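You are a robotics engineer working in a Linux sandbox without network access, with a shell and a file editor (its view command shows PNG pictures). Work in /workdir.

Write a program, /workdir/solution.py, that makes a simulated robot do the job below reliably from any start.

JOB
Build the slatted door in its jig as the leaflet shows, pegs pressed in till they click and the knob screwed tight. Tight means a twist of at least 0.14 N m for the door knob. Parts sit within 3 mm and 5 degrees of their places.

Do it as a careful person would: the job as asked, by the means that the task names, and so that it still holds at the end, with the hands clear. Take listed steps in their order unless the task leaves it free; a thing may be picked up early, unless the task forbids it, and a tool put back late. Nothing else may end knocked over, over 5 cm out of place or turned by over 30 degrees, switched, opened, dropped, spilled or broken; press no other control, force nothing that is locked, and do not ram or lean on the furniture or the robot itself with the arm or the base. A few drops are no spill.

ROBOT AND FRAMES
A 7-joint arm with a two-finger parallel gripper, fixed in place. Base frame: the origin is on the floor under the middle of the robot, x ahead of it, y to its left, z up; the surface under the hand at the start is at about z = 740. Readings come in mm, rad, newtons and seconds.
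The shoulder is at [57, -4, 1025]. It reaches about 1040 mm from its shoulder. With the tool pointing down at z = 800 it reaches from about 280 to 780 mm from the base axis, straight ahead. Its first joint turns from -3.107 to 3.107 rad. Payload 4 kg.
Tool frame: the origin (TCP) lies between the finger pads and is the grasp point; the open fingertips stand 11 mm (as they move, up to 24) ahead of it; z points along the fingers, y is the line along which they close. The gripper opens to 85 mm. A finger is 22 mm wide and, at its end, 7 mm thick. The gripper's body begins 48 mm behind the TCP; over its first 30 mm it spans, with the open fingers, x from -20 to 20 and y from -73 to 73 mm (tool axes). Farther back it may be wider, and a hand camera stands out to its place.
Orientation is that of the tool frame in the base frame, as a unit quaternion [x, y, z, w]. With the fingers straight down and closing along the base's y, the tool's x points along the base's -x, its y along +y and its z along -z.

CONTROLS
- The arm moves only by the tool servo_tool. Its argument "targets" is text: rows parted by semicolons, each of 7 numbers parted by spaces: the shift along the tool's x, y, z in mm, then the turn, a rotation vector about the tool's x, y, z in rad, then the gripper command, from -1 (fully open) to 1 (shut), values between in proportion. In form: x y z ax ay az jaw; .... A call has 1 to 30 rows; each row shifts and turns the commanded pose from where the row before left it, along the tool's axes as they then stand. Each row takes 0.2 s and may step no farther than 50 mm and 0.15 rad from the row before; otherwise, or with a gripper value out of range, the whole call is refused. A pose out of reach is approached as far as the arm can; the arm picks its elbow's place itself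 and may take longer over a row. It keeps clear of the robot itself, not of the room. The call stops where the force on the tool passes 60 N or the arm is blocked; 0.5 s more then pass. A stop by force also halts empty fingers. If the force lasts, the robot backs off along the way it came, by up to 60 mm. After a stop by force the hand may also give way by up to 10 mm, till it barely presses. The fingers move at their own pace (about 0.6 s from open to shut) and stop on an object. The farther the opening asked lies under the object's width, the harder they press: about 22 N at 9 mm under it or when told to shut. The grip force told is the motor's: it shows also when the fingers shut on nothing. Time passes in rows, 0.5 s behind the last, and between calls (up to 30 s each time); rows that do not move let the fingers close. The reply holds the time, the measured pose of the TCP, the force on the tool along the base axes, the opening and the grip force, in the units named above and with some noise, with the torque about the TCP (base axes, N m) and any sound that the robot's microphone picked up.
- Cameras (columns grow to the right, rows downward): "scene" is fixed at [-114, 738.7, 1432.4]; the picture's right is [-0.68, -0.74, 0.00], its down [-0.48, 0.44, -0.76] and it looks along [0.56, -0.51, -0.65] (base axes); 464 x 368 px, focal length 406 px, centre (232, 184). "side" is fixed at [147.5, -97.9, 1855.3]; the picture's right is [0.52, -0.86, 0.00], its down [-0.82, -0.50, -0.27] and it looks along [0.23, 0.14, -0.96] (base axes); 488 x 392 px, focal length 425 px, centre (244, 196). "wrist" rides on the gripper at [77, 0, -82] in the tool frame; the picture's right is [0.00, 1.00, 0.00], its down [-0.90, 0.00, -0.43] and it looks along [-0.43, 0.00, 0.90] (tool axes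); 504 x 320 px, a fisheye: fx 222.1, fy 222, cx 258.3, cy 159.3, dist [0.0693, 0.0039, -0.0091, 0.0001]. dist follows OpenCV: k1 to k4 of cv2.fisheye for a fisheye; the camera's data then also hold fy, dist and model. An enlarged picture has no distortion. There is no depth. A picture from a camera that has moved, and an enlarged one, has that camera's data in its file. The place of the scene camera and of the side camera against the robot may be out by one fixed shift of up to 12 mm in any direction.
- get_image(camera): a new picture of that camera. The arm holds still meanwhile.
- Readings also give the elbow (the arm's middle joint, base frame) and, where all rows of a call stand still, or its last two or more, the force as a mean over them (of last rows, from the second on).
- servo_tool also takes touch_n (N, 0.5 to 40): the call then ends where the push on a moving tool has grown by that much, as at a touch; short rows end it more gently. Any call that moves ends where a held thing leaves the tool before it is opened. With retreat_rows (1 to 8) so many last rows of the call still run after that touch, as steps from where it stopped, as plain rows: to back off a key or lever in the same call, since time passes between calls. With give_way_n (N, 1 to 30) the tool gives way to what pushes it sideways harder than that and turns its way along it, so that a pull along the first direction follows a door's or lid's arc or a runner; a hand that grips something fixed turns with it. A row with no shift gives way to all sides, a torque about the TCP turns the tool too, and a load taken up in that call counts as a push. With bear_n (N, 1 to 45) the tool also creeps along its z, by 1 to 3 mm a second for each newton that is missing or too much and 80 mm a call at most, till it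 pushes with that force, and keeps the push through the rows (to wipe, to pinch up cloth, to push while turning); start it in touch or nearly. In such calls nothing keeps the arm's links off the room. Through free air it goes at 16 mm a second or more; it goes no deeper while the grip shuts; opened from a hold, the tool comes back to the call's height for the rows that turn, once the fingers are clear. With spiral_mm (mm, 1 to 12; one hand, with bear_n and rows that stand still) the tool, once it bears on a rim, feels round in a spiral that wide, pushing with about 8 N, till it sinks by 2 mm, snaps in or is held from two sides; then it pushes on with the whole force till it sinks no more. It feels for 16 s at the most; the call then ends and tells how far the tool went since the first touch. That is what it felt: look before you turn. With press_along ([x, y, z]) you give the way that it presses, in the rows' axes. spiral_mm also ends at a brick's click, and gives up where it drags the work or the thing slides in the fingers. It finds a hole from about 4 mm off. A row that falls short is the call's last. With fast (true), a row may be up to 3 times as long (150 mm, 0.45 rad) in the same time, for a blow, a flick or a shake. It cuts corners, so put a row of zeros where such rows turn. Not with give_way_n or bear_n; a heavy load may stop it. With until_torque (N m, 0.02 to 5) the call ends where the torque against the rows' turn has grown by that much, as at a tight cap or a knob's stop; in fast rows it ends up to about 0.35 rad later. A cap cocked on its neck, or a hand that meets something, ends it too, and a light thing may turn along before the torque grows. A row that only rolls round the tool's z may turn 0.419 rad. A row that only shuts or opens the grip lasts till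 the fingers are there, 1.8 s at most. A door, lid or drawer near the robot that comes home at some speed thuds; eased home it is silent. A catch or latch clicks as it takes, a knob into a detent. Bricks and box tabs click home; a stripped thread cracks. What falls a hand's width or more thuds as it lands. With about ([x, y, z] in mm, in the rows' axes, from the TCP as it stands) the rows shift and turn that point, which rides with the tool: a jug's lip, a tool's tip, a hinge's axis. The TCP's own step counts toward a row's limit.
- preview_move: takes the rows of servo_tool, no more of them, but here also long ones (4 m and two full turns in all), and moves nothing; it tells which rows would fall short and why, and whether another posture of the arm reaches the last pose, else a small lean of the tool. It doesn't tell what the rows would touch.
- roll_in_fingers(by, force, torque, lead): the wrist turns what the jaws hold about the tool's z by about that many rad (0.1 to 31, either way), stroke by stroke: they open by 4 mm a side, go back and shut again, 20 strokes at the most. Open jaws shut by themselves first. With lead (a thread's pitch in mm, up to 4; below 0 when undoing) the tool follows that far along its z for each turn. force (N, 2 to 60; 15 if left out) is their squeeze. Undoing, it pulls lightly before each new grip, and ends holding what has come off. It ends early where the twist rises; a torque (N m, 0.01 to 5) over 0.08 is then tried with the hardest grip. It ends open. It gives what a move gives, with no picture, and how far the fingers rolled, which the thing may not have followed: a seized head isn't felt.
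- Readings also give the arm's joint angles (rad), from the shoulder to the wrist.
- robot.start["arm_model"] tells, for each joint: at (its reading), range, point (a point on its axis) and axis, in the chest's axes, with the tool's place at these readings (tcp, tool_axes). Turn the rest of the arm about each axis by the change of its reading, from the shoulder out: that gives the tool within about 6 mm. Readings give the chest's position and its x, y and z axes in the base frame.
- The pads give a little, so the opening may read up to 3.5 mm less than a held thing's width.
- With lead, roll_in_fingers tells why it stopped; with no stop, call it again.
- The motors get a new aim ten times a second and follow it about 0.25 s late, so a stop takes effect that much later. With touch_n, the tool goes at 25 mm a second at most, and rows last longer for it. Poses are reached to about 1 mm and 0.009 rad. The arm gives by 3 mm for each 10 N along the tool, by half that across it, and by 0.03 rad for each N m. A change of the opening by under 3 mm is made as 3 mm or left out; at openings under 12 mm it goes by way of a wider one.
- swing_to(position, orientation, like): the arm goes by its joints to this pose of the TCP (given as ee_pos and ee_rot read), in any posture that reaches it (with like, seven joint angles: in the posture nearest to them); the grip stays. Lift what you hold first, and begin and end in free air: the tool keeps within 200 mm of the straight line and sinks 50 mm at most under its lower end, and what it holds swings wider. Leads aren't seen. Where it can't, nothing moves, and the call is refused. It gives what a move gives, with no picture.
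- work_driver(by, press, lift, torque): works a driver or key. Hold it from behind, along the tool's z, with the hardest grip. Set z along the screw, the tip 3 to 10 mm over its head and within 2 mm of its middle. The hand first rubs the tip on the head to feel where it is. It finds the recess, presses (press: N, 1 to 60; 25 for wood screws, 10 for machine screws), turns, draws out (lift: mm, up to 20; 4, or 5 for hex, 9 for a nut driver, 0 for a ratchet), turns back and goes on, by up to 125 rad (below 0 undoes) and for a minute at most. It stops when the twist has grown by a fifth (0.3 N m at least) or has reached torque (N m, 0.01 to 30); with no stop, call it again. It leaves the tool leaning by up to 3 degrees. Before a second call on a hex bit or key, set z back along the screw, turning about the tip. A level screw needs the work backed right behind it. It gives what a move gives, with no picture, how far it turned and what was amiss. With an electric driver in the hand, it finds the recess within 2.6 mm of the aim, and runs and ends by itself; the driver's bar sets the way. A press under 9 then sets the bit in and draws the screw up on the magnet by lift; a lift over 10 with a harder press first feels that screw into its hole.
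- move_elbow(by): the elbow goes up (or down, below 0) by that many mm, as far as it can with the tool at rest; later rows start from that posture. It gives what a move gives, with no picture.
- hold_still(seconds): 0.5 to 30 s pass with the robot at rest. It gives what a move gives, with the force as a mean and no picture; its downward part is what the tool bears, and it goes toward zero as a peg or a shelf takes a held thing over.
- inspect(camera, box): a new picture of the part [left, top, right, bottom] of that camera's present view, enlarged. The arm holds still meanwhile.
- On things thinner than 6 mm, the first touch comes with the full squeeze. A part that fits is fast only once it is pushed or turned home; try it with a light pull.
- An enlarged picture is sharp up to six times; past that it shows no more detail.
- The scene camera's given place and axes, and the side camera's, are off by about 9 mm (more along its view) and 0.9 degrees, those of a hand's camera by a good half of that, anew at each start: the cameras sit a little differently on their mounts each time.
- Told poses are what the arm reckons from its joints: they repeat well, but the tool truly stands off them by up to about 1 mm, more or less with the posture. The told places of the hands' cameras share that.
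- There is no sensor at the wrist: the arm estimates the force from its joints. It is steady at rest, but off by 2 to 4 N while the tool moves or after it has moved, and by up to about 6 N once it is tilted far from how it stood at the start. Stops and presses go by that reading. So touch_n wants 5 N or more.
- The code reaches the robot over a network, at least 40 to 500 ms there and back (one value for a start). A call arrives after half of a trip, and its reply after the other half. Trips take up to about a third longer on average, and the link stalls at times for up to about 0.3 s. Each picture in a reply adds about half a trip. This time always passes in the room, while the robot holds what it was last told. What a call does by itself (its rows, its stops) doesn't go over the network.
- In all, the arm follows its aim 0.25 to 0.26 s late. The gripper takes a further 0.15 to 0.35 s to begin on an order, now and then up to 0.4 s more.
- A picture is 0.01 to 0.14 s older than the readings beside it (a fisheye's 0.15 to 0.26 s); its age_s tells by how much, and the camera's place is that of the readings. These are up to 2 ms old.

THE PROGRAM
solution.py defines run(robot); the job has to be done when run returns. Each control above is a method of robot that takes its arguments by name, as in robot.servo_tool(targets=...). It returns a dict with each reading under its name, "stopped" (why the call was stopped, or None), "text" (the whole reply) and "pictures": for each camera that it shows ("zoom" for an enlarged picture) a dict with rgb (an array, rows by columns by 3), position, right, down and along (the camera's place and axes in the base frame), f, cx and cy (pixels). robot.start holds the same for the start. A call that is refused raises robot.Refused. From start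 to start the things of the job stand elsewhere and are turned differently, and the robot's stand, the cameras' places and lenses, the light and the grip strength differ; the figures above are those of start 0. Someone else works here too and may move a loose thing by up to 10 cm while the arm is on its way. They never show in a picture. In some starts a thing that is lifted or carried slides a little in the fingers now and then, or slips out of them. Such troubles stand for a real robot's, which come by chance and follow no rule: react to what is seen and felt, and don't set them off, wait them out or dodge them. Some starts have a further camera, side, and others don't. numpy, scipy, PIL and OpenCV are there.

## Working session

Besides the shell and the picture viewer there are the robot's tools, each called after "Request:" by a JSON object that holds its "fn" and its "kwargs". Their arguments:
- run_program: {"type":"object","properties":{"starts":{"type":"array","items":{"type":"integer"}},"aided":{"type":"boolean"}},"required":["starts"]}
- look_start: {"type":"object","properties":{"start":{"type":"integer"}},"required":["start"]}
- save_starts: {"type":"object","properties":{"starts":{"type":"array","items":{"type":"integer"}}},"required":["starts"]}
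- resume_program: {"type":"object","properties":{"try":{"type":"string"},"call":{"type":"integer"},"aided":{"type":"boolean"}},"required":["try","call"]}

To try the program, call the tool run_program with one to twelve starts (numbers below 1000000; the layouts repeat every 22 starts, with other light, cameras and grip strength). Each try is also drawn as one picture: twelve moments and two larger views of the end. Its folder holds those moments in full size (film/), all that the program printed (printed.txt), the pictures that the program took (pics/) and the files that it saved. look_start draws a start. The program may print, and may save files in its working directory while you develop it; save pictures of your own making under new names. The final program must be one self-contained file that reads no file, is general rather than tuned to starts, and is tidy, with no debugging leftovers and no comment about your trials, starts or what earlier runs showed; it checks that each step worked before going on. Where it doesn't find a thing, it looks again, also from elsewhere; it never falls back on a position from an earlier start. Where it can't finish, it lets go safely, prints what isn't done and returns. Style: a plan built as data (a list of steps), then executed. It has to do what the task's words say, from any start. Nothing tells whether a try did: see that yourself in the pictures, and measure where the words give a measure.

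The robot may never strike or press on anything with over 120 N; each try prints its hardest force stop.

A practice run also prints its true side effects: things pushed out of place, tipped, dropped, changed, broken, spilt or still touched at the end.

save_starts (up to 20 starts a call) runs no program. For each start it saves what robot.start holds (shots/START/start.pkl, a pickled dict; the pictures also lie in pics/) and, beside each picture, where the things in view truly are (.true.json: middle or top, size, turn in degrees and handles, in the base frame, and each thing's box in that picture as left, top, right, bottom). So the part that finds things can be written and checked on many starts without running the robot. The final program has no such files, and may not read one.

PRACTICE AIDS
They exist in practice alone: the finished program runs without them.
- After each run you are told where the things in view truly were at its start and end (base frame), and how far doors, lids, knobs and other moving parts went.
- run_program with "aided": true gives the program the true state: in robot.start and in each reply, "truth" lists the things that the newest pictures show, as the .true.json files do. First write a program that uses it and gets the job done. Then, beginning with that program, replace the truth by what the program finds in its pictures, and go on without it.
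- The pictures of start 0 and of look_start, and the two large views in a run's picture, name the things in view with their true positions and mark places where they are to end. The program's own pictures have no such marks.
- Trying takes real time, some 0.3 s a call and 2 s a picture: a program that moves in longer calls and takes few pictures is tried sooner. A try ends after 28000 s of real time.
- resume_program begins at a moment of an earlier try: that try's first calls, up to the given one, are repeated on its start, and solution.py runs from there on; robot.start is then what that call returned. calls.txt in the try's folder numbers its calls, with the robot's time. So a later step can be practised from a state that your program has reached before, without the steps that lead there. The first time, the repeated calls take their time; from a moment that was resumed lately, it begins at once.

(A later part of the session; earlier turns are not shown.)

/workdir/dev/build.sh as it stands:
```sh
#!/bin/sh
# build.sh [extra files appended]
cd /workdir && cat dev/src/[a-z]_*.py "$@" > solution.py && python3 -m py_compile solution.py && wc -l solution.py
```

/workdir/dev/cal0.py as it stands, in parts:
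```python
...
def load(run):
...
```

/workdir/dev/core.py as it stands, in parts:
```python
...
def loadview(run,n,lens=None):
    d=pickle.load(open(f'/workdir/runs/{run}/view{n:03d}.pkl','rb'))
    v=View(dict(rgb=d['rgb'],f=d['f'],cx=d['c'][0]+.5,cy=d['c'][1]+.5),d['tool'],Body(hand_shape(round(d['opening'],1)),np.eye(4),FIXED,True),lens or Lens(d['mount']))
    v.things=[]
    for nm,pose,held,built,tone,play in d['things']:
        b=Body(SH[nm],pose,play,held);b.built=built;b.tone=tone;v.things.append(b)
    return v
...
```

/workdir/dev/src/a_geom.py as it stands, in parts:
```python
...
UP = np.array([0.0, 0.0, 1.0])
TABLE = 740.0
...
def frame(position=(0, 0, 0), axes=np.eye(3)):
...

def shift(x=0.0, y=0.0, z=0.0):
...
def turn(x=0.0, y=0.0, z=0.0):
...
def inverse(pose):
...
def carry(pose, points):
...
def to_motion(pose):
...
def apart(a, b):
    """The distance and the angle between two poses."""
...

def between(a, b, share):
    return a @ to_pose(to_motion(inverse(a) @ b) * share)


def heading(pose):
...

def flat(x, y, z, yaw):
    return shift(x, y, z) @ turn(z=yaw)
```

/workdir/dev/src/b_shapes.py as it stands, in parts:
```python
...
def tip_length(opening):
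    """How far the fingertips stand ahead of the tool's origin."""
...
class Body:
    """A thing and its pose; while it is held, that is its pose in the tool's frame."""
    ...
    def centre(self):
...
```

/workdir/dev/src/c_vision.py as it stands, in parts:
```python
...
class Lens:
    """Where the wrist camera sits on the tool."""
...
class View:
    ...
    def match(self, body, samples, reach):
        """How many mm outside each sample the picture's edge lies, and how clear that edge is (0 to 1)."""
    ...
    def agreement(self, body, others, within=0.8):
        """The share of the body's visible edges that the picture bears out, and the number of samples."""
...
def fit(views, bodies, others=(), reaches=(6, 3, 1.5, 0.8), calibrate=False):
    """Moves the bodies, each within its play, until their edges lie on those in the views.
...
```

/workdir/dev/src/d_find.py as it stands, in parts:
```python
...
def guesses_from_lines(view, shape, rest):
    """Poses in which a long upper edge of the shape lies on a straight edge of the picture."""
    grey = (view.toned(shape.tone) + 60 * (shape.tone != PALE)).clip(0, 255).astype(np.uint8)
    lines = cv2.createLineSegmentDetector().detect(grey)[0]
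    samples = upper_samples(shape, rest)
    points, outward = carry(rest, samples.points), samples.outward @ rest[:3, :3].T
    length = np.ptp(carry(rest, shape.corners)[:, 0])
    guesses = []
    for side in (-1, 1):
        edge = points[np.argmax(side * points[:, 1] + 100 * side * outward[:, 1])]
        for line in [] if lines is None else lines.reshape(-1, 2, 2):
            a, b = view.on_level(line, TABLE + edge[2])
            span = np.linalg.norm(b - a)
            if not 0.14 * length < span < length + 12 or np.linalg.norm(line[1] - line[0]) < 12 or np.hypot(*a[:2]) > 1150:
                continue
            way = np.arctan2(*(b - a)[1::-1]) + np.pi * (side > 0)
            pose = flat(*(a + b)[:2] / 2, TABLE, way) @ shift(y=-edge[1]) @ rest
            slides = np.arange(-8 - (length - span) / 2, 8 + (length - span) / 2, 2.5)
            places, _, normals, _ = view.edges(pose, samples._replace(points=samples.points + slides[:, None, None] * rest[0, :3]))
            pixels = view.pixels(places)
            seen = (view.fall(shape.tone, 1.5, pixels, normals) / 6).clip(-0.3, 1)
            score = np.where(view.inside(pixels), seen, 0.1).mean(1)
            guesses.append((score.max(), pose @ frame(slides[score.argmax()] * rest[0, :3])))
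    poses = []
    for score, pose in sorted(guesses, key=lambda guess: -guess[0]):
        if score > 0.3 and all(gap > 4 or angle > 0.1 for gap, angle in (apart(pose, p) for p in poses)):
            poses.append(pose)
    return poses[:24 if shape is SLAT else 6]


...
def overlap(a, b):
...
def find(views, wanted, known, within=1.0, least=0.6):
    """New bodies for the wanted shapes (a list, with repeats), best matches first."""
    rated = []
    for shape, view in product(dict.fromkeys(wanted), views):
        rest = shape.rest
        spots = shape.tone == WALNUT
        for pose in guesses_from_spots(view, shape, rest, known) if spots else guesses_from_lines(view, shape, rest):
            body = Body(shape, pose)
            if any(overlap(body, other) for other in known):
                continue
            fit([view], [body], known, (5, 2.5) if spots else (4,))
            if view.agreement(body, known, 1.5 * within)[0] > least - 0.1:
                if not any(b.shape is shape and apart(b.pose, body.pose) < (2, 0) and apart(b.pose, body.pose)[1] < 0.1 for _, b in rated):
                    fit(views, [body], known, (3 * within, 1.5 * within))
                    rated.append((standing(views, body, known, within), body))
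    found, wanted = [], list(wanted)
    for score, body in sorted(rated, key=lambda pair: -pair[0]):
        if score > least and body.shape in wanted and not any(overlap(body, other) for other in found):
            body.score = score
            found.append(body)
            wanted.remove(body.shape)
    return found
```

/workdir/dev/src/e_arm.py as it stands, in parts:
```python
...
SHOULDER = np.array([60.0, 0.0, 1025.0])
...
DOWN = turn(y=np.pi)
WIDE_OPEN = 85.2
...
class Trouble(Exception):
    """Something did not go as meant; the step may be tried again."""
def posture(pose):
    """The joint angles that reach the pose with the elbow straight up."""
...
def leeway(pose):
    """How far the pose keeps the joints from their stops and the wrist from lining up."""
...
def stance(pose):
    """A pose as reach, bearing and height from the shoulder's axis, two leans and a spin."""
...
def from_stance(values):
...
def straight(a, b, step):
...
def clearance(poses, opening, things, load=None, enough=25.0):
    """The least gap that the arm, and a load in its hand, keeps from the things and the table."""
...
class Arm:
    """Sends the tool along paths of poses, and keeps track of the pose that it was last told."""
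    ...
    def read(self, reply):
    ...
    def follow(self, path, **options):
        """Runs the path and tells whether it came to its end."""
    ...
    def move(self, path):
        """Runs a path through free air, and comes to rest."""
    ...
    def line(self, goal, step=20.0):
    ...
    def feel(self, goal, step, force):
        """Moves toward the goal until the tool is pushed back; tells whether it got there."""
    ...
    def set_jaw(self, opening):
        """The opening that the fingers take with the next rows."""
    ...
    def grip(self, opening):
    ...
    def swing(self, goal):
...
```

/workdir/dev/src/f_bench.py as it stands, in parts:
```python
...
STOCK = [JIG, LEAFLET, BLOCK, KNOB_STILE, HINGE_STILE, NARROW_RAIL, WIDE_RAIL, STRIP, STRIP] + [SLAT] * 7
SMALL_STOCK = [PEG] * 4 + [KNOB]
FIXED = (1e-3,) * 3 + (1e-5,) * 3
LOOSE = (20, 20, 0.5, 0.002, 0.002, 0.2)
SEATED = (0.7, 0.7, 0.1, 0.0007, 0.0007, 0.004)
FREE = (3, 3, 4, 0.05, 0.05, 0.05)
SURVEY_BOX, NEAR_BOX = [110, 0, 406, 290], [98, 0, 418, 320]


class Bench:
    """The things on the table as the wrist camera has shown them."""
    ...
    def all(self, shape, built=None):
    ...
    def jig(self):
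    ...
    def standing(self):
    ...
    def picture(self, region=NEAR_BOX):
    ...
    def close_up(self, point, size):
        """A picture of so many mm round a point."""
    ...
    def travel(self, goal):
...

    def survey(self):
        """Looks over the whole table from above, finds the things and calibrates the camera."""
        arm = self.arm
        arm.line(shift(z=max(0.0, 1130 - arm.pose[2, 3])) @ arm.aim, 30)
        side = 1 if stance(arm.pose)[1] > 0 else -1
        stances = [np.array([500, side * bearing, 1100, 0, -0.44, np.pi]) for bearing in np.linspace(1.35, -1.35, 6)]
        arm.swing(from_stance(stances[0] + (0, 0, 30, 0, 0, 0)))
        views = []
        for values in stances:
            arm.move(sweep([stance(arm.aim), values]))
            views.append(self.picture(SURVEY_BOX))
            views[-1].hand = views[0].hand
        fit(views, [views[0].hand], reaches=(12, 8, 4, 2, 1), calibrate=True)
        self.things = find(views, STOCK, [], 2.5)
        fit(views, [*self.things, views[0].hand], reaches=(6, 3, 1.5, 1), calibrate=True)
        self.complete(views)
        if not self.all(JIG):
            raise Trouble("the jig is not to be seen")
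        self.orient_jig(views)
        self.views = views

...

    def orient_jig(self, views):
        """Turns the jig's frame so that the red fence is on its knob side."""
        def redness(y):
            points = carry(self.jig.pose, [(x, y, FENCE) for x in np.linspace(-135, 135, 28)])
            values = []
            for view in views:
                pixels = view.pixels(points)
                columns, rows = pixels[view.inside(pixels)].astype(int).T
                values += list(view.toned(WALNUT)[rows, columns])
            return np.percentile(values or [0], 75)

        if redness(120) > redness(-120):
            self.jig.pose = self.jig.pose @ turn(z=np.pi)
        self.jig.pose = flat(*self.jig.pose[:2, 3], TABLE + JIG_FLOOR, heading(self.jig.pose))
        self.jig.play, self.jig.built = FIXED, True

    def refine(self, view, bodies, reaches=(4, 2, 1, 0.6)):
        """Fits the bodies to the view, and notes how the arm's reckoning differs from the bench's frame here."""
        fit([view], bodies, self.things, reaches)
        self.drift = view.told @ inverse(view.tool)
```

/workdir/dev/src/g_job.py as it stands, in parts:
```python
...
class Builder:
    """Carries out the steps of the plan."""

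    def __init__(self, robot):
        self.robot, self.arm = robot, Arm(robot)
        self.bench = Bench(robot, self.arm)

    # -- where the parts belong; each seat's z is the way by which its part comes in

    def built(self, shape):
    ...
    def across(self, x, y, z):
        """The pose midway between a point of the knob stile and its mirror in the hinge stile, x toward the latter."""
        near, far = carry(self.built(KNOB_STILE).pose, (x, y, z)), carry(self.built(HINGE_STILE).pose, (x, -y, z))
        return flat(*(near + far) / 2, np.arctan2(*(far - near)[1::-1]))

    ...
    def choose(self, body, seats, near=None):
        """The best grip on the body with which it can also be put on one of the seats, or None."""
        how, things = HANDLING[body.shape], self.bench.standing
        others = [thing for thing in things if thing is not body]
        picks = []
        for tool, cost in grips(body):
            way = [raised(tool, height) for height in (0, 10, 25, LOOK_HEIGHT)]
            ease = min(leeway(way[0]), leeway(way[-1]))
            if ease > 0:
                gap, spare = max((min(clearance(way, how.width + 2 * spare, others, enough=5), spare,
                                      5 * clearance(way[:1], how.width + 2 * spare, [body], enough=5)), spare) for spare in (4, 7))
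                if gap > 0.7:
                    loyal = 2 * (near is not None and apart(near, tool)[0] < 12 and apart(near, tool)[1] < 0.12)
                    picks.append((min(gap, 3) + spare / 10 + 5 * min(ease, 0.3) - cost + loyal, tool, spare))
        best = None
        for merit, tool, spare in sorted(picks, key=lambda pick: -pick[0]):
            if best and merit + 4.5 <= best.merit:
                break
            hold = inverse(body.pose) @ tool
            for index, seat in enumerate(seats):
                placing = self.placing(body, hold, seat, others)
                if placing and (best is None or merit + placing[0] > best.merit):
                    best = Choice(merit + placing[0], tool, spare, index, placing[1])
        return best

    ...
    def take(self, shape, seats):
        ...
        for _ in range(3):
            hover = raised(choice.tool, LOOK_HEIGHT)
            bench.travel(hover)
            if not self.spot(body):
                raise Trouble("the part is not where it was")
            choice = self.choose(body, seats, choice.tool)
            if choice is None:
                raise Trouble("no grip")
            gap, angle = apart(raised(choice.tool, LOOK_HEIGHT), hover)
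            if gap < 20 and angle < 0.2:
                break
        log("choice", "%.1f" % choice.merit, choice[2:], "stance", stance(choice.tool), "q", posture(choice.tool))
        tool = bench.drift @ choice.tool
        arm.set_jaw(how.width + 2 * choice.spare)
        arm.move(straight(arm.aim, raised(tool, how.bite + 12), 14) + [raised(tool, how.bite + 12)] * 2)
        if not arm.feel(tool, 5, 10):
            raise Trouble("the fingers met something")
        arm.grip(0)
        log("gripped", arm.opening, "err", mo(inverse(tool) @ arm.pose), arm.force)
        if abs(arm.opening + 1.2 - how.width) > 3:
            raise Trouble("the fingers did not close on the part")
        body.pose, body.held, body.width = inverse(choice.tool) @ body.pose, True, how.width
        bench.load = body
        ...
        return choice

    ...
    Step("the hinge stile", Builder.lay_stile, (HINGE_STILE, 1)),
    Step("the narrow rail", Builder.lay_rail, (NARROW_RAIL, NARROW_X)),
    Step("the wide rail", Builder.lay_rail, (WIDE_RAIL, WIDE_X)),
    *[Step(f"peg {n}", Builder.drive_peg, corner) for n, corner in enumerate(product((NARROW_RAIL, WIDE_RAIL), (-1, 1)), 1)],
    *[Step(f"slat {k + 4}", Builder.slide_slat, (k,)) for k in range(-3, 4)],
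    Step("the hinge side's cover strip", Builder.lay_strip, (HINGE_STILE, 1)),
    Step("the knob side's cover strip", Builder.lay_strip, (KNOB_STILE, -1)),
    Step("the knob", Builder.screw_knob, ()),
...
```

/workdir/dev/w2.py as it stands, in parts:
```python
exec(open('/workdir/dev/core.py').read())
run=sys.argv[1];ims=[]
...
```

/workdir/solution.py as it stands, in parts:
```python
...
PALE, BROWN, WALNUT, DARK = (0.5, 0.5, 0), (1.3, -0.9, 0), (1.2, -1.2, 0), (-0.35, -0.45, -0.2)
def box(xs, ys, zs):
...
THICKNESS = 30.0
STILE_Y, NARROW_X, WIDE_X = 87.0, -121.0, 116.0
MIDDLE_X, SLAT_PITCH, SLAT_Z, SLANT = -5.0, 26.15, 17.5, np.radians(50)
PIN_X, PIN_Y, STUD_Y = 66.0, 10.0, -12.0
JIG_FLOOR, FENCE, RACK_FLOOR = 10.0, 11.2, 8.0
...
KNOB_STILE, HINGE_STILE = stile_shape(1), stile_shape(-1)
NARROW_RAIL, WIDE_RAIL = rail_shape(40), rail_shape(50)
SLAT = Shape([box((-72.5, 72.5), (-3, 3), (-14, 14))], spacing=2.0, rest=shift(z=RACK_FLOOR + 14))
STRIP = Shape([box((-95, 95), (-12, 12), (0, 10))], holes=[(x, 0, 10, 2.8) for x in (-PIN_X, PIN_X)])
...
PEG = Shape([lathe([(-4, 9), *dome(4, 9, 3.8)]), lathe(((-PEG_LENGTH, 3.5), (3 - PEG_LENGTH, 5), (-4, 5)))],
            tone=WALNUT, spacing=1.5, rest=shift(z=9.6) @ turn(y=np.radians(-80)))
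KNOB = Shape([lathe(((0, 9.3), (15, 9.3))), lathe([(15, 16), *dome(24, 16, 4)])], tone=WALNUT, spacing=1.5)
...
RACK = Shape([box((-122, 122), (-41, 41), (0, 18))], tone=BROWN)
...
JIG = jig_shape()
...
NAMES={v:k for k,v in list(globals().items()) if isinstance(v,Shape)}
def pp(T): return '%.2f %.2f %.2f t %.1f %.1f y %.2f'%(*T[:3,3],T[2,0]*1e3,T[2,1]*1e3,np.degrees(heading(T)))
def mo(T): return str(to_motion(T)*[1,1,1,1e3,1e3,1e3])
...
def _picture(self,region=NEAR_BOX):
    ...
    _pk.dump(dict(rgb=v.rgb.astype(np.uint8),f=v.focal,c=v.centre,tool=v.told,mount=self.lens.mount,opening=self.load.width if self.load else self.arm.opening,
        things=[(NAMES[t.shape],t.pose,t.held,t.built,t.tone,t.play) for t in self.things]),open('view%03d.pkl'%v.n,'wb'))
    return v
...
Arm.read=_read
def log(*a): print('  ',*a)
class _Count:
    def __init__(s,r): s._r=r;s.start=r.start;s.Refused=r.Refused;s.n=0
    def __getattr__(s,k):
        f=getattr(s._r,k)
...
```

```bash
cd /workdir; python3 - <<'E'
def sub(p,a,b,n=1):
    s=open(p).read();assert a in s,(p,a);open(p,'w').write(s.replace(a,b,n))
F='dev/src/f_bench.py'
s=open(F).read()
i=s.index('    def survey(self):')
s=s[:i]+'''    def overview(self, bearings):
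        """Pictures of the table from above, toward those bearings."""
        views = []
        for bearing in bearings:
            self.travel(lookout(bearing))
            views.append(self.picture(SURVEY_BOX))
            views[-1].hand = views[0].hand
        return views

    def survey(self):
        """Looks over the whole table, calibrates the camera and finds the things."""
        arm = self.arm
        arm.line(shift(z=max(0.0, 1130 - arm.pose[2, 3])) @ arm.aim, 30)
        bearings = BEARINGS * (1 if stance(arm.pose)[1] > 0 else -1)
        arm.swing(raised(lookout(bearings[0]), 30))
        views = self.overview(bearings)
        fit(views, [views[0].hand], reaches=(12, 8, 4, 2, 1), calibrate=True)
        self.things = find(views, STOCK, [], 2.5)
        fit(views, [*self.things, views[0].hand], reaches=(6, 3, 1.5, 1), calibrate=True)
        self.complete(views)
        if not self.all(JIG):
            raise Trouble("the jig is not to be seen")
        self.orient_jig(views)

    def missing(self, stock):
        framed = FRAME_PLACES if self.all(FRAME) else ()
        return [shape for shape in dict.fromkeys(stock) if shape not in framed
                for _ in range(stock.count(shape) - len(self.all(shape)))]

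    def complete(self, views):
        """Adds the things that are still missing, where the views show them."""
        for stock in (STOCK, SMALL_STOCK):
            self.things += find(views, self.missing(stock), self.things)
        slats = self.all(SLAT)
        if len(slats) == 7 and not self.all(RACK):
            middle = np.mean([slat.centre for slat in slats], axis=0)
            self.things.append(Body(RACK, flat(*middle[:2], TABLE, heading(slats[0].pose) + np.pi / 2)))

    def search(self, point):
        """Looks for missing things round the point, and then everywhere."""
        self.arm.set_jaw(WIDE_OPEN)
        toward = np.arctan2(*(point - SHOULDER)[1::-1])
        for bearings in (toward + np.array([-0.25, 0.25]), BEARINGS * (1 if toward > 0 else -1)):
            views = self.overview(bearings)
            for body in [thing for thing in self.things if not thing.built and thing.shape is not RACK]:
                self.confirm(views, body)
            self.complete(views)
            log("search", [v.n for v in views], "missing", [NAMES[s] for s in self.missing(STOCK + SMALL_STOCK)])
            if not self.missing(STOCK + SMALL_STOCK):
                break

    def confirm(self, views, body):
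        """Follows a loose thing that has shifted a little, and forgets one that the views contradict."""
        trial, others = Body(body.shape, body.pose), [thing for thing in self.things if thing is not body]
        if max(view.agreement(trial, others)[1] for view in views) > 0.08 * len(body.shape.edges):
            fit(views, [trial], others, (4, 2, 1))
            shares, counts = np.array([view.agreement(trial, others, 1.0) for view in views]).T
            log("confirm", NAMES[body.shape], shares, counts, mo(inverse(body.pose) @ trial.pose))
            if shares @ counts > 0.55 * counts.sum():
                body.pose = trial.pose
            else:
                self.things.remove(body)

'''+s[s.index('    def orient_jig'):s.index('    def refine')]+'''    def join_frame(self):
        """From now on the stiles and rails are taken as one rigid thing."""
        self.things = [thing for thing in self.things if thing.shape not in FRAME_PLACES]
        self.things.append(Body(FRAME, self.jig.pose, SEATED))
        self.things[-1].built = True

    def spot(self, body):
        """Looks at a loose part from near; tells whether it lies about where it was."""
        view = self.close_up(body.centre, 2 * body.shape.radius + 70)
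        trial = Body(body.shape, body.pose, body.play)
        others = [thing for thing in self.things if thing is not body]
        fit([view], [trial], others, (5, 2.5, 1.2, 0.7))
        share, count = view.agreement(trial, others)
        log("spot", NAMES[body.shape], view.n, "%.2f/%d" % (share, count), mo(inverse(body.pose) @ trial.pose))
        if share < 0.6:
            return False
        body.pose, self.drift = trial.pose, view.told @ inverse(view.tool)
        return True

    def gauge_door(self, view, *more):
        """Fits the door's frame to the view, and notes how the arm's reckoning differs from the bench's here."""
        parts = self.all(FRAME) or [self.jig, *(part for shape in FRAME_PLACES for part in self.all(shape, built=True))]
        before = [p.pose for p in parts]
        fit([view], [*parts, *more], self.things, (4, 2, 1, 0.6))
        self.drift = view.told @ inverse(view.tool)
        log("door", view.n, "drift", mo(inverse(view.tool) @ view.told), *["%s %.2f/%d %s" % (NAMES[p.shape][:4], *view.agreement(p, self.things), (inverse(b) @ p.pose)[:3, 3]) for p, b in zip(parts, before) if view.agreement(p, self.things)[1]])

    def gauge_load(self, view):
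        """Finds how the held part sits between the pads, where it may have slid and swivelled."""
        body = self.load
        others = [thing for thing in self.things if thing is not body]
        pads = shift(z=tip_length(body.width) - 6)
        rated = []
        for slid, play, reaches in SLIDES:
            trial = Body(body.shape, pads @ slid @ inverse(pads) @ body.pose, play, held=True)
            trial.tone = ANY_TONE if body.tone == WALNUT else body.tone
            fit([view], [trial], others, reaches)
            rated.append((view.agreement(trial, others, 0.5)[0] + 0.08 * (not rated), trial.pose))
            if len(rated) > 1 and max(share for share, _ in rated) > 0.85:
                break
        share, pose = max(rated, key=lambda pair: pair[0])
        log("held", view.n, np.array([r[0] for r in rated]), mo(inverse(pads) @ pose @ inverse(body.pose) @ pads))
        body.pose = pose
'''
s=s.replace('''SURVEY_BOX, NEAR_BOX = [110, 0, 406, 290], [98, 0, 418, 320]
''','''GRIPPED, SLID = (1.0, 0.4, 0.7, 0.004, 0.01, 0.004), (10, 0.4, 6, 0.004, 0.2, 0.004)
SLIDES = [(np.eye(4), GRIPPED, (2, 1.2, 0.8))] + [(shift(x, 0, z) @ turn(y=pitch), SLID, (5, 2.5, 1.2, 0.8)) for x, z, pitch in (
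    (0, 0, 0), (0, 5, 0), (0, 0, 0.15), (0, 0, -0.15), (7, 0, 0), (-7, 0, 0), (0, 0, 0.3), (0, 0, -0.3))]
SURVEY_BOX, NEAR_BOX = [110, 0, 406, 290], [98, 0, 418, 320]
BEARINGS = np.linspace(1.35, -1.35, 6)


def lookout(bearing):
    return from_stance([500, bearing, 1100, 0, -0.44, np.pi])
''')
s=s.replace('LOOSE = (20, 20, 0.5, 0.002, 0.002, 0.2)\n','')
open(F,'w').write(s)
sub('dev/src/a_geom.py','''def flat(x, y, z, yaw):
    return shift(x, y, z) @ turn(z=yaw)
''','''def flat(x, y, z, yaw):
    return shift(x, y, z) @ turn(z=yaw)


def raised(pose, by):
    return shift(z=by) @ pose
''')
E
cat > dev/src/g_grips.py <<'E'
# ---------------------------------------------------------------- grips and ways in

# width: between the pads; top: the height over its foot up to which a part is held; bites: how much of that the
# pads may cover; offsets: of the grip along the part; spins: turns about its z that leave the part the same;
# way: its way in, as height over the seat, shift along x and y and pitch, so that it meets one edge after another;
# shorts: heights over the seat at which it may be let go; guard: the force that ends the way.
Handling = namedtuple("Handling", "width top bites offsets spins way shorts guard")
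HALF_TURNS, ANY_TURN = (0, np.pi), np.arange(12) * np.pi / 6


def stile_handling(inward):
    way = [(34, 0, 0, 0), (18, -1.5, 2 * inward, 0.025), (10.5, -1.5, 2 * inward, 0.025), (10.5, 1.2, 2 * inward, 0.025),
           (6.5, 1.0, 2 * inward, 0), (5, 0, 0, 0)]
    return Handling(44, 30, (15,), (-2, -20, 18), (0,), way, (0,), 20)


def rail_handling(width):
    way = [(48, 0, 0, 0), (23, -1.5, 1.5, 0.04), (15, -1.5, 1.5, 0.04), (15, 1.2, 1.5, 0.04), (12.3, 1.0, 1.5, 0),
           (12.3, 0, -0.2, 0)]
    return Handling(width, 30, (15,), (0, -22, 22), HALF_TURNS, way, (0,), 20)


SLAT_WAY = [(58, 0, 0, 0), (48, 0, 1, 0.06), (42, 0, 1, 0.06), (40, -1.3, 1, 0.06), (33.5, -1.3, 1, 0.06),
            (32.5, 1.0, 1, 0.06), (26, 1.0, 1, 0.025), (24.5, 0.3, 0.7, 0)]
HANDLING = {
    KNOB_STILE: stile_handling(1),
    HINGE_STILE: stile_handling(-1),
    NARROW_RAIL: rail_handling(40),
    WIDE_RAIL: rail_handling(50),
    PEG: Handling(18, 13.8, (12,), (0,), ANY_TURN, [(42, 0, 0, 0), (29, 0, 0, 0)], (11, 14), 10),
    SLAT: Handling(6, 28, (11, 8), (0, -15, 15), HALF_TURNS, SLAT_WAY, (3, 7, 11, 15, 19, 23.5), 15),
    STRIP: Handling(24, 10, (8,), (0, -22, 22, -40, 40), HALF_TURNS, [(28, 0, 0, 0), (13, 0, 0, 0)], (0,), 10),
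    KNOB: Handling(32, 24, (9,), (0,), ANY_TURN, [(28, 0, 0, 0), (15, 0, 0, 0)], (3,), 6),
}
LOOK_HEIGHT, RELEASE = 55.0, 4.0
Choice = namedtuple("Choice", "merit tool spare spin short")


def lead(shape, short, x=0.0, y=0.0, pitch=0.0):
    """A point of a part's way in, as its pose in the frame of its seat."""
    return shift(x, y, short + shape.low[2]) @ turn(y=pitch) @ shift(z=-shape.low[2])


def pinch(point, yaw, lean, width, bite):
    """The tool's pose that has the pads' lowest corner at the point's level and their touching part over it."""
    axes = (turn(z=yaw) @ turn(y=lean) @ DOWN)[:3, :3]
    pad = box(np.linspace(-11, 11, 12), (0,), tip_length(width) - np.arange(36)) @ axes.T
    lowest = pad[:, 2].min()
    touching = pad[pad[:, 2] < lowest + bite].mean(0)
    return frame(point - np.r_[touching[:2], lowest], axes)


def grips(body, placed):
    """Tool poses that take the body from where it lies, each with a cost."""
    how = HANDLING[body.shape]
    along = body.pose[:3, 2 if body.shape is PEG else 0]
    yaws = np.arctan2(along[1], along[0]) + np.array(ANY_TURN if body.shape is KNOB else HALF_TURNS)
    top = carry(body.pose, body.shape.corners)[:, 2].min() + how.top
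    for yaw, offset, bite, lean in product(yaws, how.offsets, how.bites, np.arange(-6, 7) * 0.16):
        tool = pinch(np.r_[(body.pose[:3, 3] + offset * along)[:2], top - bite], yaw, lean, how.width, bite)
        if body.shape is PEG and placed:
            yield tool, 4 * abs(np.arccos(-tool[:3, 2] @ along) - 0.65)
        else:
            yield tool, 4 * abs(lean) + abs(offset) / 25 + 0.4 * (how.bites[0] - bite)


def choose(body, seat, things, near=None):
    """The best grip on the body with which it can be put on the seat (if one is given), or None."""
    how, others = HANDLING[body.shape], [thing for thing in things if thing is not body]
    picks = []
    for tool, cost in grips(body, seat is not None):
        way = [raised(tool, height) for height in (0, 10, 25, LOOK_HEIGHT)]
        ease = min(leeway(way[0]), leeway(way[-1]))
        if ease > 0:
            gap, spare = max((min(clearance(way, how.width + 2 * spare, others, enough=5), spare,
                                  5 * clearance(way[:1], how.width + 2 * spare, [body], enough=5)), spare) for spare in (4, 7))
            if gap > 0.7:
                loyal = 2 * (near is not None and apart(near, tool)[0] < 12 and apart(near, tool)[1] < 0.12)
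                picks.append(Choice(min(gap, 3) + spare / 10 + 5 * min(ease, 0.3) - cost + loyal, tool, spare, 0, 0))
    picks.sort(key=lambda pick: -pick.merit)
    if seat is None:
        return picks[0] if picks else None
    best = None
    for pick, spin in product(picks, how.spins):
        if best and pick.merit + 4.5 <= best.merit:
            break
        merit, short = placing(body.shape, inverse(body.pose @ turn(z=spin)) @ pick.tool, seat, others)
        if short is not None and (best is None or pick.merit + merit > best.merit):
            best = pick._replace(merit=pick.merit + merit, spin=spin, short=short)
    return best


def placing(shape, hold, seat, others):
    """The merit (4.5 at most) of putting a part on the seat with the tool at hold in its frame, and where to let go."""
    how = HANDLING[shape]
    ease = min(leeway(seat @ lead(shape, by) @ hold) for by in (how.shorts[0], how.way[0][0]))
    if ease > 0 and (shape is not KNOB or hold[2, 2] < -0.999):
        for number, short in enumerate(how.shorts):
            way = [seat @ lead(shape, by) @ hold for by in (short, short + 8, how.way[0][0])]
            gap = min(clearance(way, how.width + 2 * RELEASE, others, enough=4), clearance(way[:1], how.width, others, enough=4))
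            if gap > 1.0:
                return min(gap, 3) / 2 + 7.5 * min(ease, 0.4) - 0.3 * number, short
    return 0.0, None


E
git -C /workdir status 2>/dev/null | head -1; mv dev/src/g_job.py dev/old_g_job.py
cat > dev/src/h_job.py <<'E'
# ---------------------------------------------------------------- the job

NUDGES = [(0, 0), (0, 0), (1, 0.7), (-1, -0.7)]
ATTEMPTS = 6


class Builder:
    """Carries out the steps of the plan."""

    def __init__(self, robot):
        self.robot, self.arm = robot, Arm(robot)
        self.bench = Bench(robot, self.arm)
        self.vacated, self.taken_at, self.short = [], None, 0.0

    def seat(self, step):
        return self.bench.all(step.base, built=True)[0].pose @ step.place

    # -- taking a part

    def fetch(self, step):
        """Takes a part for the step, first turning it round on a free spot if it lies awkwardly."""
        bench, seat = self.bench, self.seat(step)
        if not bench.all(step.shape, built=False):
            bench.search(self.arm.pose[:3, 3])
        loose = sorted(bench.all(step.shape, built=False), key=lambda body: np.hypot(*body.centre[:2]))
        for target in (seat, None):
            for body in loose:
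                choice = choose(body, target, bench.standing)
                if choice:
                    self.pick(body, target, choice)
                    if target is None:
                        self.restage(seat)
                        self.fetch(step)
                    return
        raise Trouble("no such part can be reached" if loose else "no such part is to be seen")

    def pick(self, body, seat, choice):
        bench, arm, how = self.bench, self.arm, HANDLING[body.shape]
        arm.set_jaw(max(60, how.width + 20))
        for _ in range(3):
            hover = raised(choice.tool, LOOK_HEIGHT)
            bench.travel(hover)
            if not bench.spot(body):
                bench.things.remove(body)
                bench.search(body.centre)
                raise Trouble("the part was not where it had been")
            choice = choose(body, seat, bench.standing, choice.tool)
            if choice is None:
                raise Trouble("the part has shifted out of reach")
            gap, angle = apart(raised(choice.tool, LOOK_HEIGHT), hover)
            if gap < 20 and angle < 0.2:
                break
        log("choice", "%.1f" % choice.merit, np.array(choice[2:]), "stance", stance(choice.tool), "q", posture(choice.tool))
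        tool = bench.drift @ choice.tool
        arm.set_jaw(how.width + 2 * choice.spare)
        arm.move(straight(arm.aim, raised(tool, how.bites[0] + 12), 14) + [raised(tool, how.bites[0] + 12)] * 2)
        if not arm.feel(tool, 5, 10):
            raise Trouble("the fingers met something")
        arm.grip(0)
        log("gripped", arm.opening, "err", mo(inverse(tool) @ arm.pose), arm.force)
        if not holds(arm.opening, how.width):
            raise Trouble("the fingers did not close on the part")
        if body.shape in FRAME_PLACES:
            self.vacated += list(carry(body.pose, [(x, 0, 0) for x in (-70, 0, 70)]))
        self.taken_at, self.short = choice.tool, choice.short
        body.pose = inverse(choice.tool) @ body.pose @ turn(z=choice.spin)
        body.held, body.width, bench.load = True, how.width, body
        arm.line(raised(arm.aim, LOOK_HEIGHT), 12)

    def restage(self, seat):
        """Lays the held part on a spot that the frame's parts have left, turned so that it can be taken for the seat."""
        bench, body = self.bench, self.bench.load
        lying = self.taken_at @ body.pose
        lying = shift(*-lying[:2, 3], TABLE - carry(lying, body.shape.corners)[:, 2].min()) @ lying
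        options = []
        for point, yaw in product(self.vacated, np.arange(8) * np.pi / 4):
            trial = Body(body.shape, flat(*point[:2], 0, yaw) @ lying)
            tool = trial.pose @ inverse(body.pose)
            if min(leeway(tool), leeway(raised(tool, LOOK_HEIGHT))) > 0.1:
                room = clearance([raised(tool, 15)], body.width + 14, bench.standing, body, enough=60)
                if not any(overlap(trial, thing) for thing in bench.standing):
                    options.append((abs(stance(tool)[0] - 450) - 10 * room, trial, tool))
        for _, trial, tool in sorted(options, key=lambda option: option[0])[:32]:
            choice = choose(trial, seat, bench.standing)
            log("stage", trial.centre, choice and choice.merit)
            if choice and choice.merit > 9:
                return self.set_down(tool)
        raise Trouble("there is no spot to turn the part on")

    def set_down(self, tool):
        self.bench.travel(raised(tool, 30))
        self.arm.feel(raised(tool, -1.5), 3, 6)
        self.let_go(UP)

    # -- putting it in

    def let_go(self, way_out):
        """Opens the fingers and draws them back; the part is taken to stay where it is."""
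        bench, arm, body = self.bench, self.arm, self.bench.load
        arm.grip(body.width + 2 * RELEASE)
        body.pose, body.held, bench.load = inverse(bench.drift) @ arm.pose @ body.pose, False, None
        arm.line(frame(45 * way_out) @ arm.aim, 12)

    def load_view(self):
        body = self.bench.load
        return self.bench.close_up(carry(self.arm.pose, body.centre), 90) if body.tone == WALNUT else self.bench.picture()

    def insert(self, step):
        """Leads the held part into its seat, as far as the fingers can go with it."""
        bench, arm, body, how = self.bench, self.arm, self.bench.load, HANDLING[step.shape]
        for nudge in NUDGES:
            bench.travel(self.seat(step) @ lead(body.shape, *how.way[0]) @ inverse(body.pose))
            view = self.load_view()
            bench.gauge_load(view)
            bench.gauge_door(bench.picture() if body.tone == WALNUT else view)
            seat, hold = bench.drift @ self.seat(step), inverse(body.pose)
            way = [seat @ shift(*nudge) @ lead(body.shape, *point) @ hold for point in how.way[1:]]
            way.append(seat @ lead(body.shape, self.short or -2) @ hold)
            arm.line(way[0], 8)
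            arm.follow([pose for a, b in zip(way, way[1:]) for pose in straight(a, b, 1.8)], touch_n=how.guard)
            log("down", arm.force, mo(inverse(seat) @ arm.pose @ body.pose), arm.stopped and arm.stopped[:60])
            if not holds(arm.opening, body.width):
                raise Trouble("the part slipped out of the fingers")
            bench.gauge_load(self.load_view())
            corners = body.shape.corners
            proud = (carry(inverse(seat) @ arm.pose @ body.pose, corners) - corners)[:, 2].max()
            log("proud %.1f" % proud, "short", self.short)
            if proud < self.short + (7 if body.shape is KNOB else 3.5):
                return seat
            arm.line(frame((how.way[0][0] - (inverse(seat) @ arm.pose @ body.pose)[2, 3]) * seat[:3, 2]) @ arm.aim, 8)
        raise Trouble("the part does not go in")

    def misfit(self, step, body):
        """Looks at a part that was let go; returns how far its corners lie off their seat."""
        bench = self.bench
        self.arm.grip(40 if body.shape is SLAT else WIDE_OPEN)
        view = bench.picture()
        bench.gauge_door(view)
        others, rated = [thing for thing in bench.things if thing is not body], []
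        for pose in (self.seat(step), body.pose):
            trial = Body(body.shape, pose, FREE)
            fit([view], [trial], others, (3, 1.5, 0.8))
            rated.append((view.agreement(trial, others)[0], trial.pose))
            log("check", view.n, "%.2f/%d" % view.agreement(trial, others), mo(inverse(self.seat(step)) @ trial.pose))
        share, body.pose = max(rated, key=lambda pair: pair[0])
        corners = body.shape.corners
        return np.linalg.norm(carry(body.pose, corners) - carry(self.seat(step), corners), axis=1).max()

    def press(self, step, offset, force):
        """Presses down with the shut fingertips on a point of the seat; returns how far above it they stopped."""
        bench, arm = self.bench, self.arm
        point, others = carry(self.seat(step), offset), [thing for thing in bench.standing if thing.shape is not step.shape]
        tools = [frame(point + tip_length(0) * UP, (turn(z=yaw) @ DOWN)[:3, :3]) for yaw in ANY_TURN]
        tool = max(tools, key=lambda tool: min(leeway(tool), 0.5) - 0.2 * apart(tool, arm.aim)[1]
                   + clearance([raised(tool, by) for by in (3, 15, 40)], 0, others, enough=10) / 10)
        arm.set_jaw(0)
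        bench.travel(raised(tool, 35))
        bench.gauge_door(bench.picture())
        tool = bench.drift @ frame(carry(self.seat(step), offset) - point) @ tool
        arm.feel(raised(tool, -0.3 * force - 4), 2.0, force)
        height = arm.pose[2, 3] - tool[2, 3]
        log("press", arm.force, (arm.pose - tool)[:3, 3], arm.stopped and arm.stopped[:40])
        arm.line(raised(tool, 35), 12)
        return height

    # -- the kinds of step

    def bring_in(self, step):
        if not self.bench.load:
            self.fetch(step)
        return self.bench.load, self.insert(step)

    def accept(self, step, body):
        misfit = self.misfit(step, body)
        log("misfit %.1f" % misfit)
        body.built, body.play = True, SEATED

    def lay(self, step):
        body, seat = self.bring_in(step)
        self.let_go(seat[:3, 2])
        self.accept(step, body)

    def pin(self, step):
        body, seat = self.bring_in(step)
        self.let_go(seat[:3, 2])
        self.misfit(step, body)
        for x in (-PIN_X, PIN_X):
            self.press(step, (x, 0, 10), 30)
        self.accept(step, body)

    def drive(self, step):
        body, seat = self.bring_in(step)
        self.let_go(seat[:3, 2])
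        self.press(step, (0, 0, PEG_TOP), 36)
        body.pose = self.seat(step)
        self.accept(step, body)

    def screw(self, step):
        body, seat = self.bring_in(step)
        for _ in range(4):
            self.arm.read(self.robot.roll_in_fingers(by=31, lead=1, torque=0.25))
            log("roll", mo(inverse(seat) @ self.arm.pose @ body.pose), self.arm.text.replace("\n", " | "))
            if "twist" in self.arm.text:
                break
        self.arm.aim = self.arm.pose
        self.let_go(seat[:3, 2])
        self.accept(step, body)

    def join(self, step):
        self.bench.join_frame()

    def recover(self):
        """Brings the hand back into free air, and forgets a part that it no longer holds."""
        bench, arm = self.bench, self.arm
        arm.follow([arm.aim] * 2)
        lost = bench.load and not holds(arm.opening, bench.load.width)
        if lost:
            bench.things.remove(bench.load)
            bench.load = None
        elif not bench.load:
            arm.grip(min(arm.opening + 8, WIDE_OPEN))
        arm.line(raised(arm.aim, max(0.0, TABLE + 120 - arm.pose[2, 3])), 10)
        if lost:
            bench.search(arm.pose[:3, 3])

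    def carry_out(self, step):
        for _ in range(ATTEMPTS):
            try:
                return step.action(self, step)
            except Trouble as trouble:
                print(f"{step.name}: {trouble}")
                self.recover()
        raise Trouble("it did not work in several attempts")


def holds(opening, width):
    return -3.8 < opening - width < 1.5


def slat_place(k):
    return shift(MIDDLE_X + k * SLAT_PITCH, 0, SLAT_Z) @ turn(y=np.pi / 2 - SLANT) @ turn(z=-np.pi / 2)


# Each part goes to a place in the frame of its base; the place's z is the way by which it comes in.
Step = namedtuple("Step", "name action shape base place")
PLAN = [
    Step("the knob stile", Builder.lay, KNOB_STILE, JIG, FRAME_PLACES[KNOB_STILE]),
    Step("the hinge stile", Builder.lay, HINGE_STILE, JIG, FRAME_PLACES[HINGE_STILE]),
    Step("the narrow rail", Builder.lay, NARROW_RAIL, JIG, FRAME_PLACES[NARROW_RAIL]),
    Step("the wide rail", Builder.lay, WIDE_RAIL, JIG, FRAME_PLACES[WIDE_RAIL]),
    *[Step(f"peg {n}", Builder.drive, PEG, rail, shift(x, 0, THICKNESS + 4))
      for n, (rail, x) in enumerate(product((NARROW_RAIL, WIDE_RAIL), (-STILE_Y, STILE_Y)), 1)],
    Step("the frame", Builder.join, FRAME, JIG, np.eye(4)),
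    *[Step(f"slat {k + 4}", Builder.lay, SLAT, FRAME, slat_place(k)) for k in range(-3, 4)],
    Step("the hinge side's cover strip", Builder.pin, STRIP, FRAME, shift(MIDDLE_X, STILE_Y - PIN_Y, THICKNESS)),
    Step("the knob side's cover strip", Builder.pin, STRIP, FRAME, shift(MIDDLE_X, PIN_Y - STILE_Y, THICKNESS)),
    Step("the knob", Builder.screw, KNOB, FRAME, shift(MIDDLE_X, STUD_Y - STILE_Y, THICKNESS)),
]


E
cat > dev/debug_tail.py <<'E'
# ======== development only ========
import pickle as _pk, time as _tm, sys as _sys, re as _re
np.set_printoptions(precision=2, suppress=True, linewidth=220)
_T0=_tm.time()
NAMES={v:k for k,v in list(globals().items()) if isinstance(v,Shape)}
def pp(T): return '%.2f %.2f %.2f t %.1f %.1f y %.2f'%(*T[:3,3],T[2,0]*1e3,T[2,1]*1e3,np.degrees(heading(T)))
def mo(T): m=to_motion(T);return '[%.1f %.1f %.1f | %.0f %.0f %.0f]'%(*m[:3],*m[3:]*1e3)
_NP=[0]
def _things(bench): return [(NAMES[t.shape],t.pose,t.held,t.built,t.tone,t.play) for t in bench.things]
_pic=Bench.picture
def _picture(self,region=NEAR_BOX):
    v=_pic(self,region);v.n=_NP[0];_NP[0]+=1
    _pk.dump(dict(rgb=v.rgb.astype(np.uint8),f=v.focal,c=v.centre,tool=v.told,mount=self.lens.mount,opening=self.load.width if self.load else self.arm.opening,
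        things=_things(self)),open('view%03d.pkl'%v.n,'wb'))
    return v
Bench.picture=_picture
_rd=Arm.read
_LOG=open('log.txt','w')
def log(*a): print('  ',*a,file=_LOG,flush=True)
_print=print
def print(*a,**k):
    if 'file' not in k: _print(*a,file=_LOG,flush=True)
    _print(*a,**k)
def _read(self,reply):
    _rd(self,reply);self.t=reply.get('t')
    rest=[l for l in self.text.split('\n') if not _re.match('(t|ee_pos|ee_rot|ft_force|moment|grip_width|gripper_force|joint angles|elbow|chest position|chest axes):|joints allow',l)]
    if rest: log('[%s]'%self.t,reply['ee_pos'],self.opening,' | '.join(rest).replace('the force on the tool changed by as much as was asked; the commanded pose now lies on the row\'s line, as far along as the tool got','TOUCH')[:600])
Arm.read=_read
class _Count:
    def __init__(s,r): s._r=r;s.start=r.start;s.Refused=r.Refused;s.n=0
    def __getattr__(s,k):
        f=getattr(s._r,k)
        def g(**kw):
            s.n+=1;return f(**kw)
        return g
def _save(b,name):
    _pk.dump(dict(mount=b.bench.lens.mount,told=b.bench.told_mount,fish={k:v for k,v in b.bench.fisheye.items()},jaw=b.arm.jaw,aim=b.arm.aim,things=_things(b.bench),vacated=b.vacated),open(name,'wb'))
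def _restore(robot,path):
    d=_pk.load(open(path,'rb'));b=Builder.__new__(Builder);b.robot=robot;b.arm=Arm(robot);b.arm.jaw=d['jaw'];b.arm.aim=d['aim'];b.vacated=d['vacated']
    n=Bench.__new__(Bench);n.robot=robot;n.arm=b.arm;n.load=None;n.fisheye=d['fish'];n.told_mount=d['told'];n.lens=Lens(d['mount']);n.drift=np.eye(4);n.things=[]
    for nm,pose,held,built,tone,play in d['things']:
        t=Body(globals()[nm],pose,play,held);t.built=built;t.tone=tone;n.things.append(t)
    b.bench=n;return b
E
cat > dev/t_run.py <<'E'
FIRST,LAST,STATE=0,99,None
def run(robot):
    cv2.setNumThreads(1)
    robot=_Count(robot)
    if STATE: b=_restore(robot,STATE)
    else:
        b=Builder(robot);b.bench.survey();log('survey',len(b.bench.things),pp(b.bench.jig.pose))
    for i,step in list(enumerate(PLAN))[FIRST:LAST]:
        _save(b,'state%02d.pkl'%i)
        log('STEP',i,step.name,'call',robot.n,'t',b.arm.t,'real %.0f'%(_tm.time()-_T0))
        try: b.carry_out(step)
        except Trouble as e: print('GAVE UP',step.name,e);break
    _save(b,'stateEND.pkl');print('END call',robot.n,'t',b.arm.t,'real %.0f'%(_tm.time()-_T0))
E
python3 - <<'E'
p='/workdir/dev/src/d_find.py';s=open(p).read()
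a='''            if view.agreement(body, known, 1.5 * within)[0] > least - 0.1:
                if not any(b.shape is shape and apart(b.pose, body.pose) < (2, 0) and apart(b.pose, body.pose)[1] < 0.1 for _, b in rated):
                    fit(views, [body], known, (3 * within, 1.5 * within))
                    rated.append((standing(views, body, known, within), body))
'''
b='''            tried = any(other.shape is shape and alike(other.pose, body.pose, 2, 0.1) for _, other in rated)
            if not tried and view.agreement(body, known, 1.5 * within)[0] > least - 0.1:
                fit(views, [body], known, (3 * within, 1.5 * within))
                rated.append((standing(views, body, known, within), body))
'''
assert a in s;s=s.replace(a,b)
s=s.replace('all(gap > 4 or angle > 0.1 for gap, angle in (apart(pose, p) for p in poses))','not any(alike(pose, other, 4, 0.1) for other in poses)')
s=s.replace('            body.score = score\n','            log("found", NAMES[body.shape], "%.2f" % score, pp(body.pose))\n')
open(p,'w').write(s)
p='/workdir/dev/src/a_geom.py';s=open(p).read()
s=s.replace('''def between(a''','''def alike(a, b, distance, angle):
    return bool(np.less(apart(a, b), (distance, angle)).all())


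def between(a''')
open(p,'w').write(s)
p='/workdir/dev/src/g_grips.py';s=open(p).read()
s=s.replace('apart(near, tool)[0] < 12 and apart(near, tool)[1] < 0.12','alike(near, tool, 12, 0.12)');open(p,'w').write(s)
p='/workdir/dev/src/h_job.py';s=open(p).read()
s=s.replace('''            gap, angle = apart(raised(choice.tool, LOOK_HEIGHT), hover)
            if gap < 20 and angle < 0.2:''','''            if alike(raised(choice.tool, LOOK_HEIGHT), hover, 20, 0.2):''');open(p,'w').write(s)
p='/workdir/dev/core.py';s=open(p).read()
s+='''
def log(*a): print('  ',*a)
LOOSE=Body(PEG,None).play
'''
s=s.replace("v.things=[]","v.things=[];v.n=n")
open(p,'w').write(s)
E
cat > dev/u8.py <<'E'
# offline: plan all grips on a saved layout
exec(open('/workdir/dev/core.py').read())
def offline(things):
    b=Builder.__new__(Builder);n=Bench.__new__(Bench);n.things=things;n.load=None;b.bench=n;return b
if __name__=='__main__':
  for run in sys.argv[1:]:
    B=loadview(run,6).things;b=offline(B);print(run);b.bench.jig.pose[2,3]=TABLE+JIG_FLOOR
    for st in PLAN:
        if st.shape is FRAME: b.bench.join_frame();continue
        t=time.time();seat=b.seat(st)
        for body in b.bench.all(st.shape,False):
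            c=choose(body,seat,b.bench.standing)
            if c: break
        if c is None: print('  ',st.name,'NONE',stance(frame(body.centre,DOWN[:3,:3]))[:2])
        else:
            put=seat@lead(st.shape,c.short)@inverse(body.pose@turn(z=c.spin))@c.tool
            print('  ',st.name,'%.1f'%c.merit,np.array(c[2:]),stance(c.tool),stance(put)[3:],'%.1fs'%(time.time()-t))
        body.pose=seat;body.built=True
E
python3 dev/u8.py 011_start0 011_start1;  dev/build.sh dev/debug_tail.py dev/t_run.py
```

```text
011_start0
   the knob stile 7.0 [7 0 0] [452.48   0.63 776.93   0.     0.     2.47] [ 0.   -0.    1.41] 0.5s
   the hinge stile 9.6 [7 0 0] [483.25   0.77 776.96  -0.    -0.     5.47] [ 0.   -0.    4.61] 0.2s
   the narrow rail 9.1 [7.   3.14 0.  ] [507.83   0.95 779.16  -0.13  -0.09   5.32] [0.06 0.15 2.72] 0.5s
   the wide rail 9.1 [7 0 0] [619.61   1.04 777.81  -0.16  -0.01   4.75] [-0.03  0.16  3.33] 0.4s
   peg 1 9.2 [ 7.  0. 11.] [801.65   0.67 767.98  -0.3   -0.57   2.66] [0.36 0.66 2.64] 0.5s
   peg 2 NONE [695.9    0.57]
   peg 3 4.5 [ 7.    4.71 11.  ] [654.56   0.59 766.28   0.    -0.     1.  ] [1.37 0.26 4.9 ] 0.2s
   peg 4 NONE [831.03   0.73]
   slat 1 9.6 [7.   3.14 3.  ] [619.13  -0.4  789.35  -0.     0.     3.56] [ 0.67 -0.2   2.86] 0.5s
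   slat 2 9.7 [7 0 3] [594.02  -0.29 789.44  -0.     0.     3.45] [ 0.68 -0.15 -0.22] 0.2s
   slat 3 9.7 [7 0 3] [633.49  -0.45 789.39  -0.     0.     3.61] [ 0.69 -0.1   2.99] 0.3s
   slat 4 9.7 [7 0 3] [605.38  -0.34 789.38  -0.     0.     3.5 ] [ 0.7  -0.06  3.06] 0.2s
   slat 5 9.7 [7 0 3] [668.19  -0.54 789.5   -0.     0.     3.7 ] [ 0.7  -0.01 -0.01] 0.3s
   slat 6 9.4 [7 0 7] [650.01  -0.5  789.41  -0.     0.     3.65] [0.7  0.05 0.07] 0.3s
   slat 7 5.9 [ 7.   0.  23.5] [582.24  -0.23 793.91   0.04  -0.15   3.39] [ 0.71 -0.05  3.26] 0.5s
   the hinge side's cover strip 9.1 [7 0 0] [361.02  -0.71 767.72   0.11   0.11   2.35] [ 0.16 -0.02  1.47] 0.4s
   the knob side's cover strip 6.9 [7 0 0] [446.96  -0.68 767.49   0.11   0.11   2.35] [-0.16  0.04  4.47] 0.6s
   the knob 7.6 [7.   1.57 3.  ] [510.94  -0.93 778.74  -0.     0.     3.56] [ 0.   -0.    5.58] 0.7s
011_start1
   the knob stile 6.2 [4 0 0] [388.83   0.24 776.96   0.     0.     2.87] [-0.    0.    5.06] 0.1s
   the hinge stile 9.4 [7 0 0] [400.94   0.52 776.81   0.     0.     2.63] [0.   0.   1.79] 0.1s
   the narrow rail 9.1 [7 0 0] [420.39   0.76 779.23   0.13   0.09   2.17] [0.01 0.16 3.1 ] 0.2s
   the wide rail 9.3 [7 0 0] [518.95   0.9  775.94   0.     0.     2.44] [0.   0.   3.68] 0.2s
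   peg 1 9.5 [ 7.  0. 11.] [701.3    0.55 766.69   0.77  -0.21   4.44] [0.03 0.6  3.09] 0.1s
   peg 2 3.4 [ 4.    1.05 11.  ] [577.73   0.33 768.59   0.07   0.31   2.91] [0.93 0.54 5.23] 0.1s
   peg 3 6.6 [ 7.    2.09 11.  ] [589.57   0.38 768.59   0.1    0.3    2.83] [-1.07  0.12  1.46] 0.1s
   peg 4 8.6 [ 7.    2.09 11.  ] [417.91   0.33 768.55   0.47  -0.1    4.51] [-0.91 -0.08  4.8 ] 0.1s
   slat 1 9.7 [7 0 3] [553.52  -0.67 789.18  -0.     0.     4.03] [0.69 0.08 3.25] 0.4s
   slat 2 9.7 [7 0 3] [609.15  -0.74 789.57   0.    -0.     0.96] [0.69 0.12 3.32] 0.4s
   slat 3 9.7 [7 0 3] [667.52  -0.8  789.41   0.    -0.     1.02] [0.68 0.17 3.39] 0.3s
   slat 4 9.7 [7 0 3] [580.88  -0.7  789.25  -0.     0.     4.07] [0.66 0.21 3.45] 0.4s
   slat 5 9.7 [7 0 3] [638.1   -0.77 789.49   0.    -0.     0.99] [0.65 0.26 3.52] 0.3s
   slat 6 8.1 [7 0 7] [726.71  -0.85 790.91   0.14  -0.08   4.21] [0.55 0.45 0.5 ] 0.3s
   slat 7 6.1 [ 7.    3.14 23.5 ] [696.14  -0.83 793.8    0.14  -0.08   1.05] [0.69 0.2  0.47] 2.0s
   the hinge side's cover strip 9.4 [7 0 0] [499.18  -0.93 766.24   0.     0.     2.15] [0.   0.   1.79] 0.5s
   the knob side's cover strip 7.4 [7 0 0] [419.16  -1.1  767.98   0.11   0.12   2.38] [0.15 0.06 1.97] 0.5s
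   the knob 7.8 [7. 0. 3.] [637.04  -1.12 778.58   0.     0.     1.68] [-0.    0.    5.59] 0.6s
1336 solution.py
```

```bash
cd /workdir; python3 - <<'E'
p='/workdir/dev/src/g_grips.py';s=open(p).read()
a='''        if body.shape is PEG and placed:
            yield tool, 4 * abs(np.arccos(-tool[:3, 2] @ along) - 0.65)
        else:
            yield tool, 4 * abs(lean) + abs(offset) / 25 + 0.4 * (how.bites[0] - bite)
'''
b='''        slant = np.arccos(-tool[:3, 2] @ along)
        if body.shape is not PEG or not placed:
            yield tool, 4 * abs(lean) + abs(offset) / 25 + 0.4 * (how.bites[0] - bite)
        elif slant < 0.97:
            yield tool, 4 * abs(slant - 0.65)
'''
assert a in s;open(p,'w').write(s.replace(a,b))
E
dev/build.sh dev/debug_tail.py dev/t_run.py
```

```text
1337 solution.py
```

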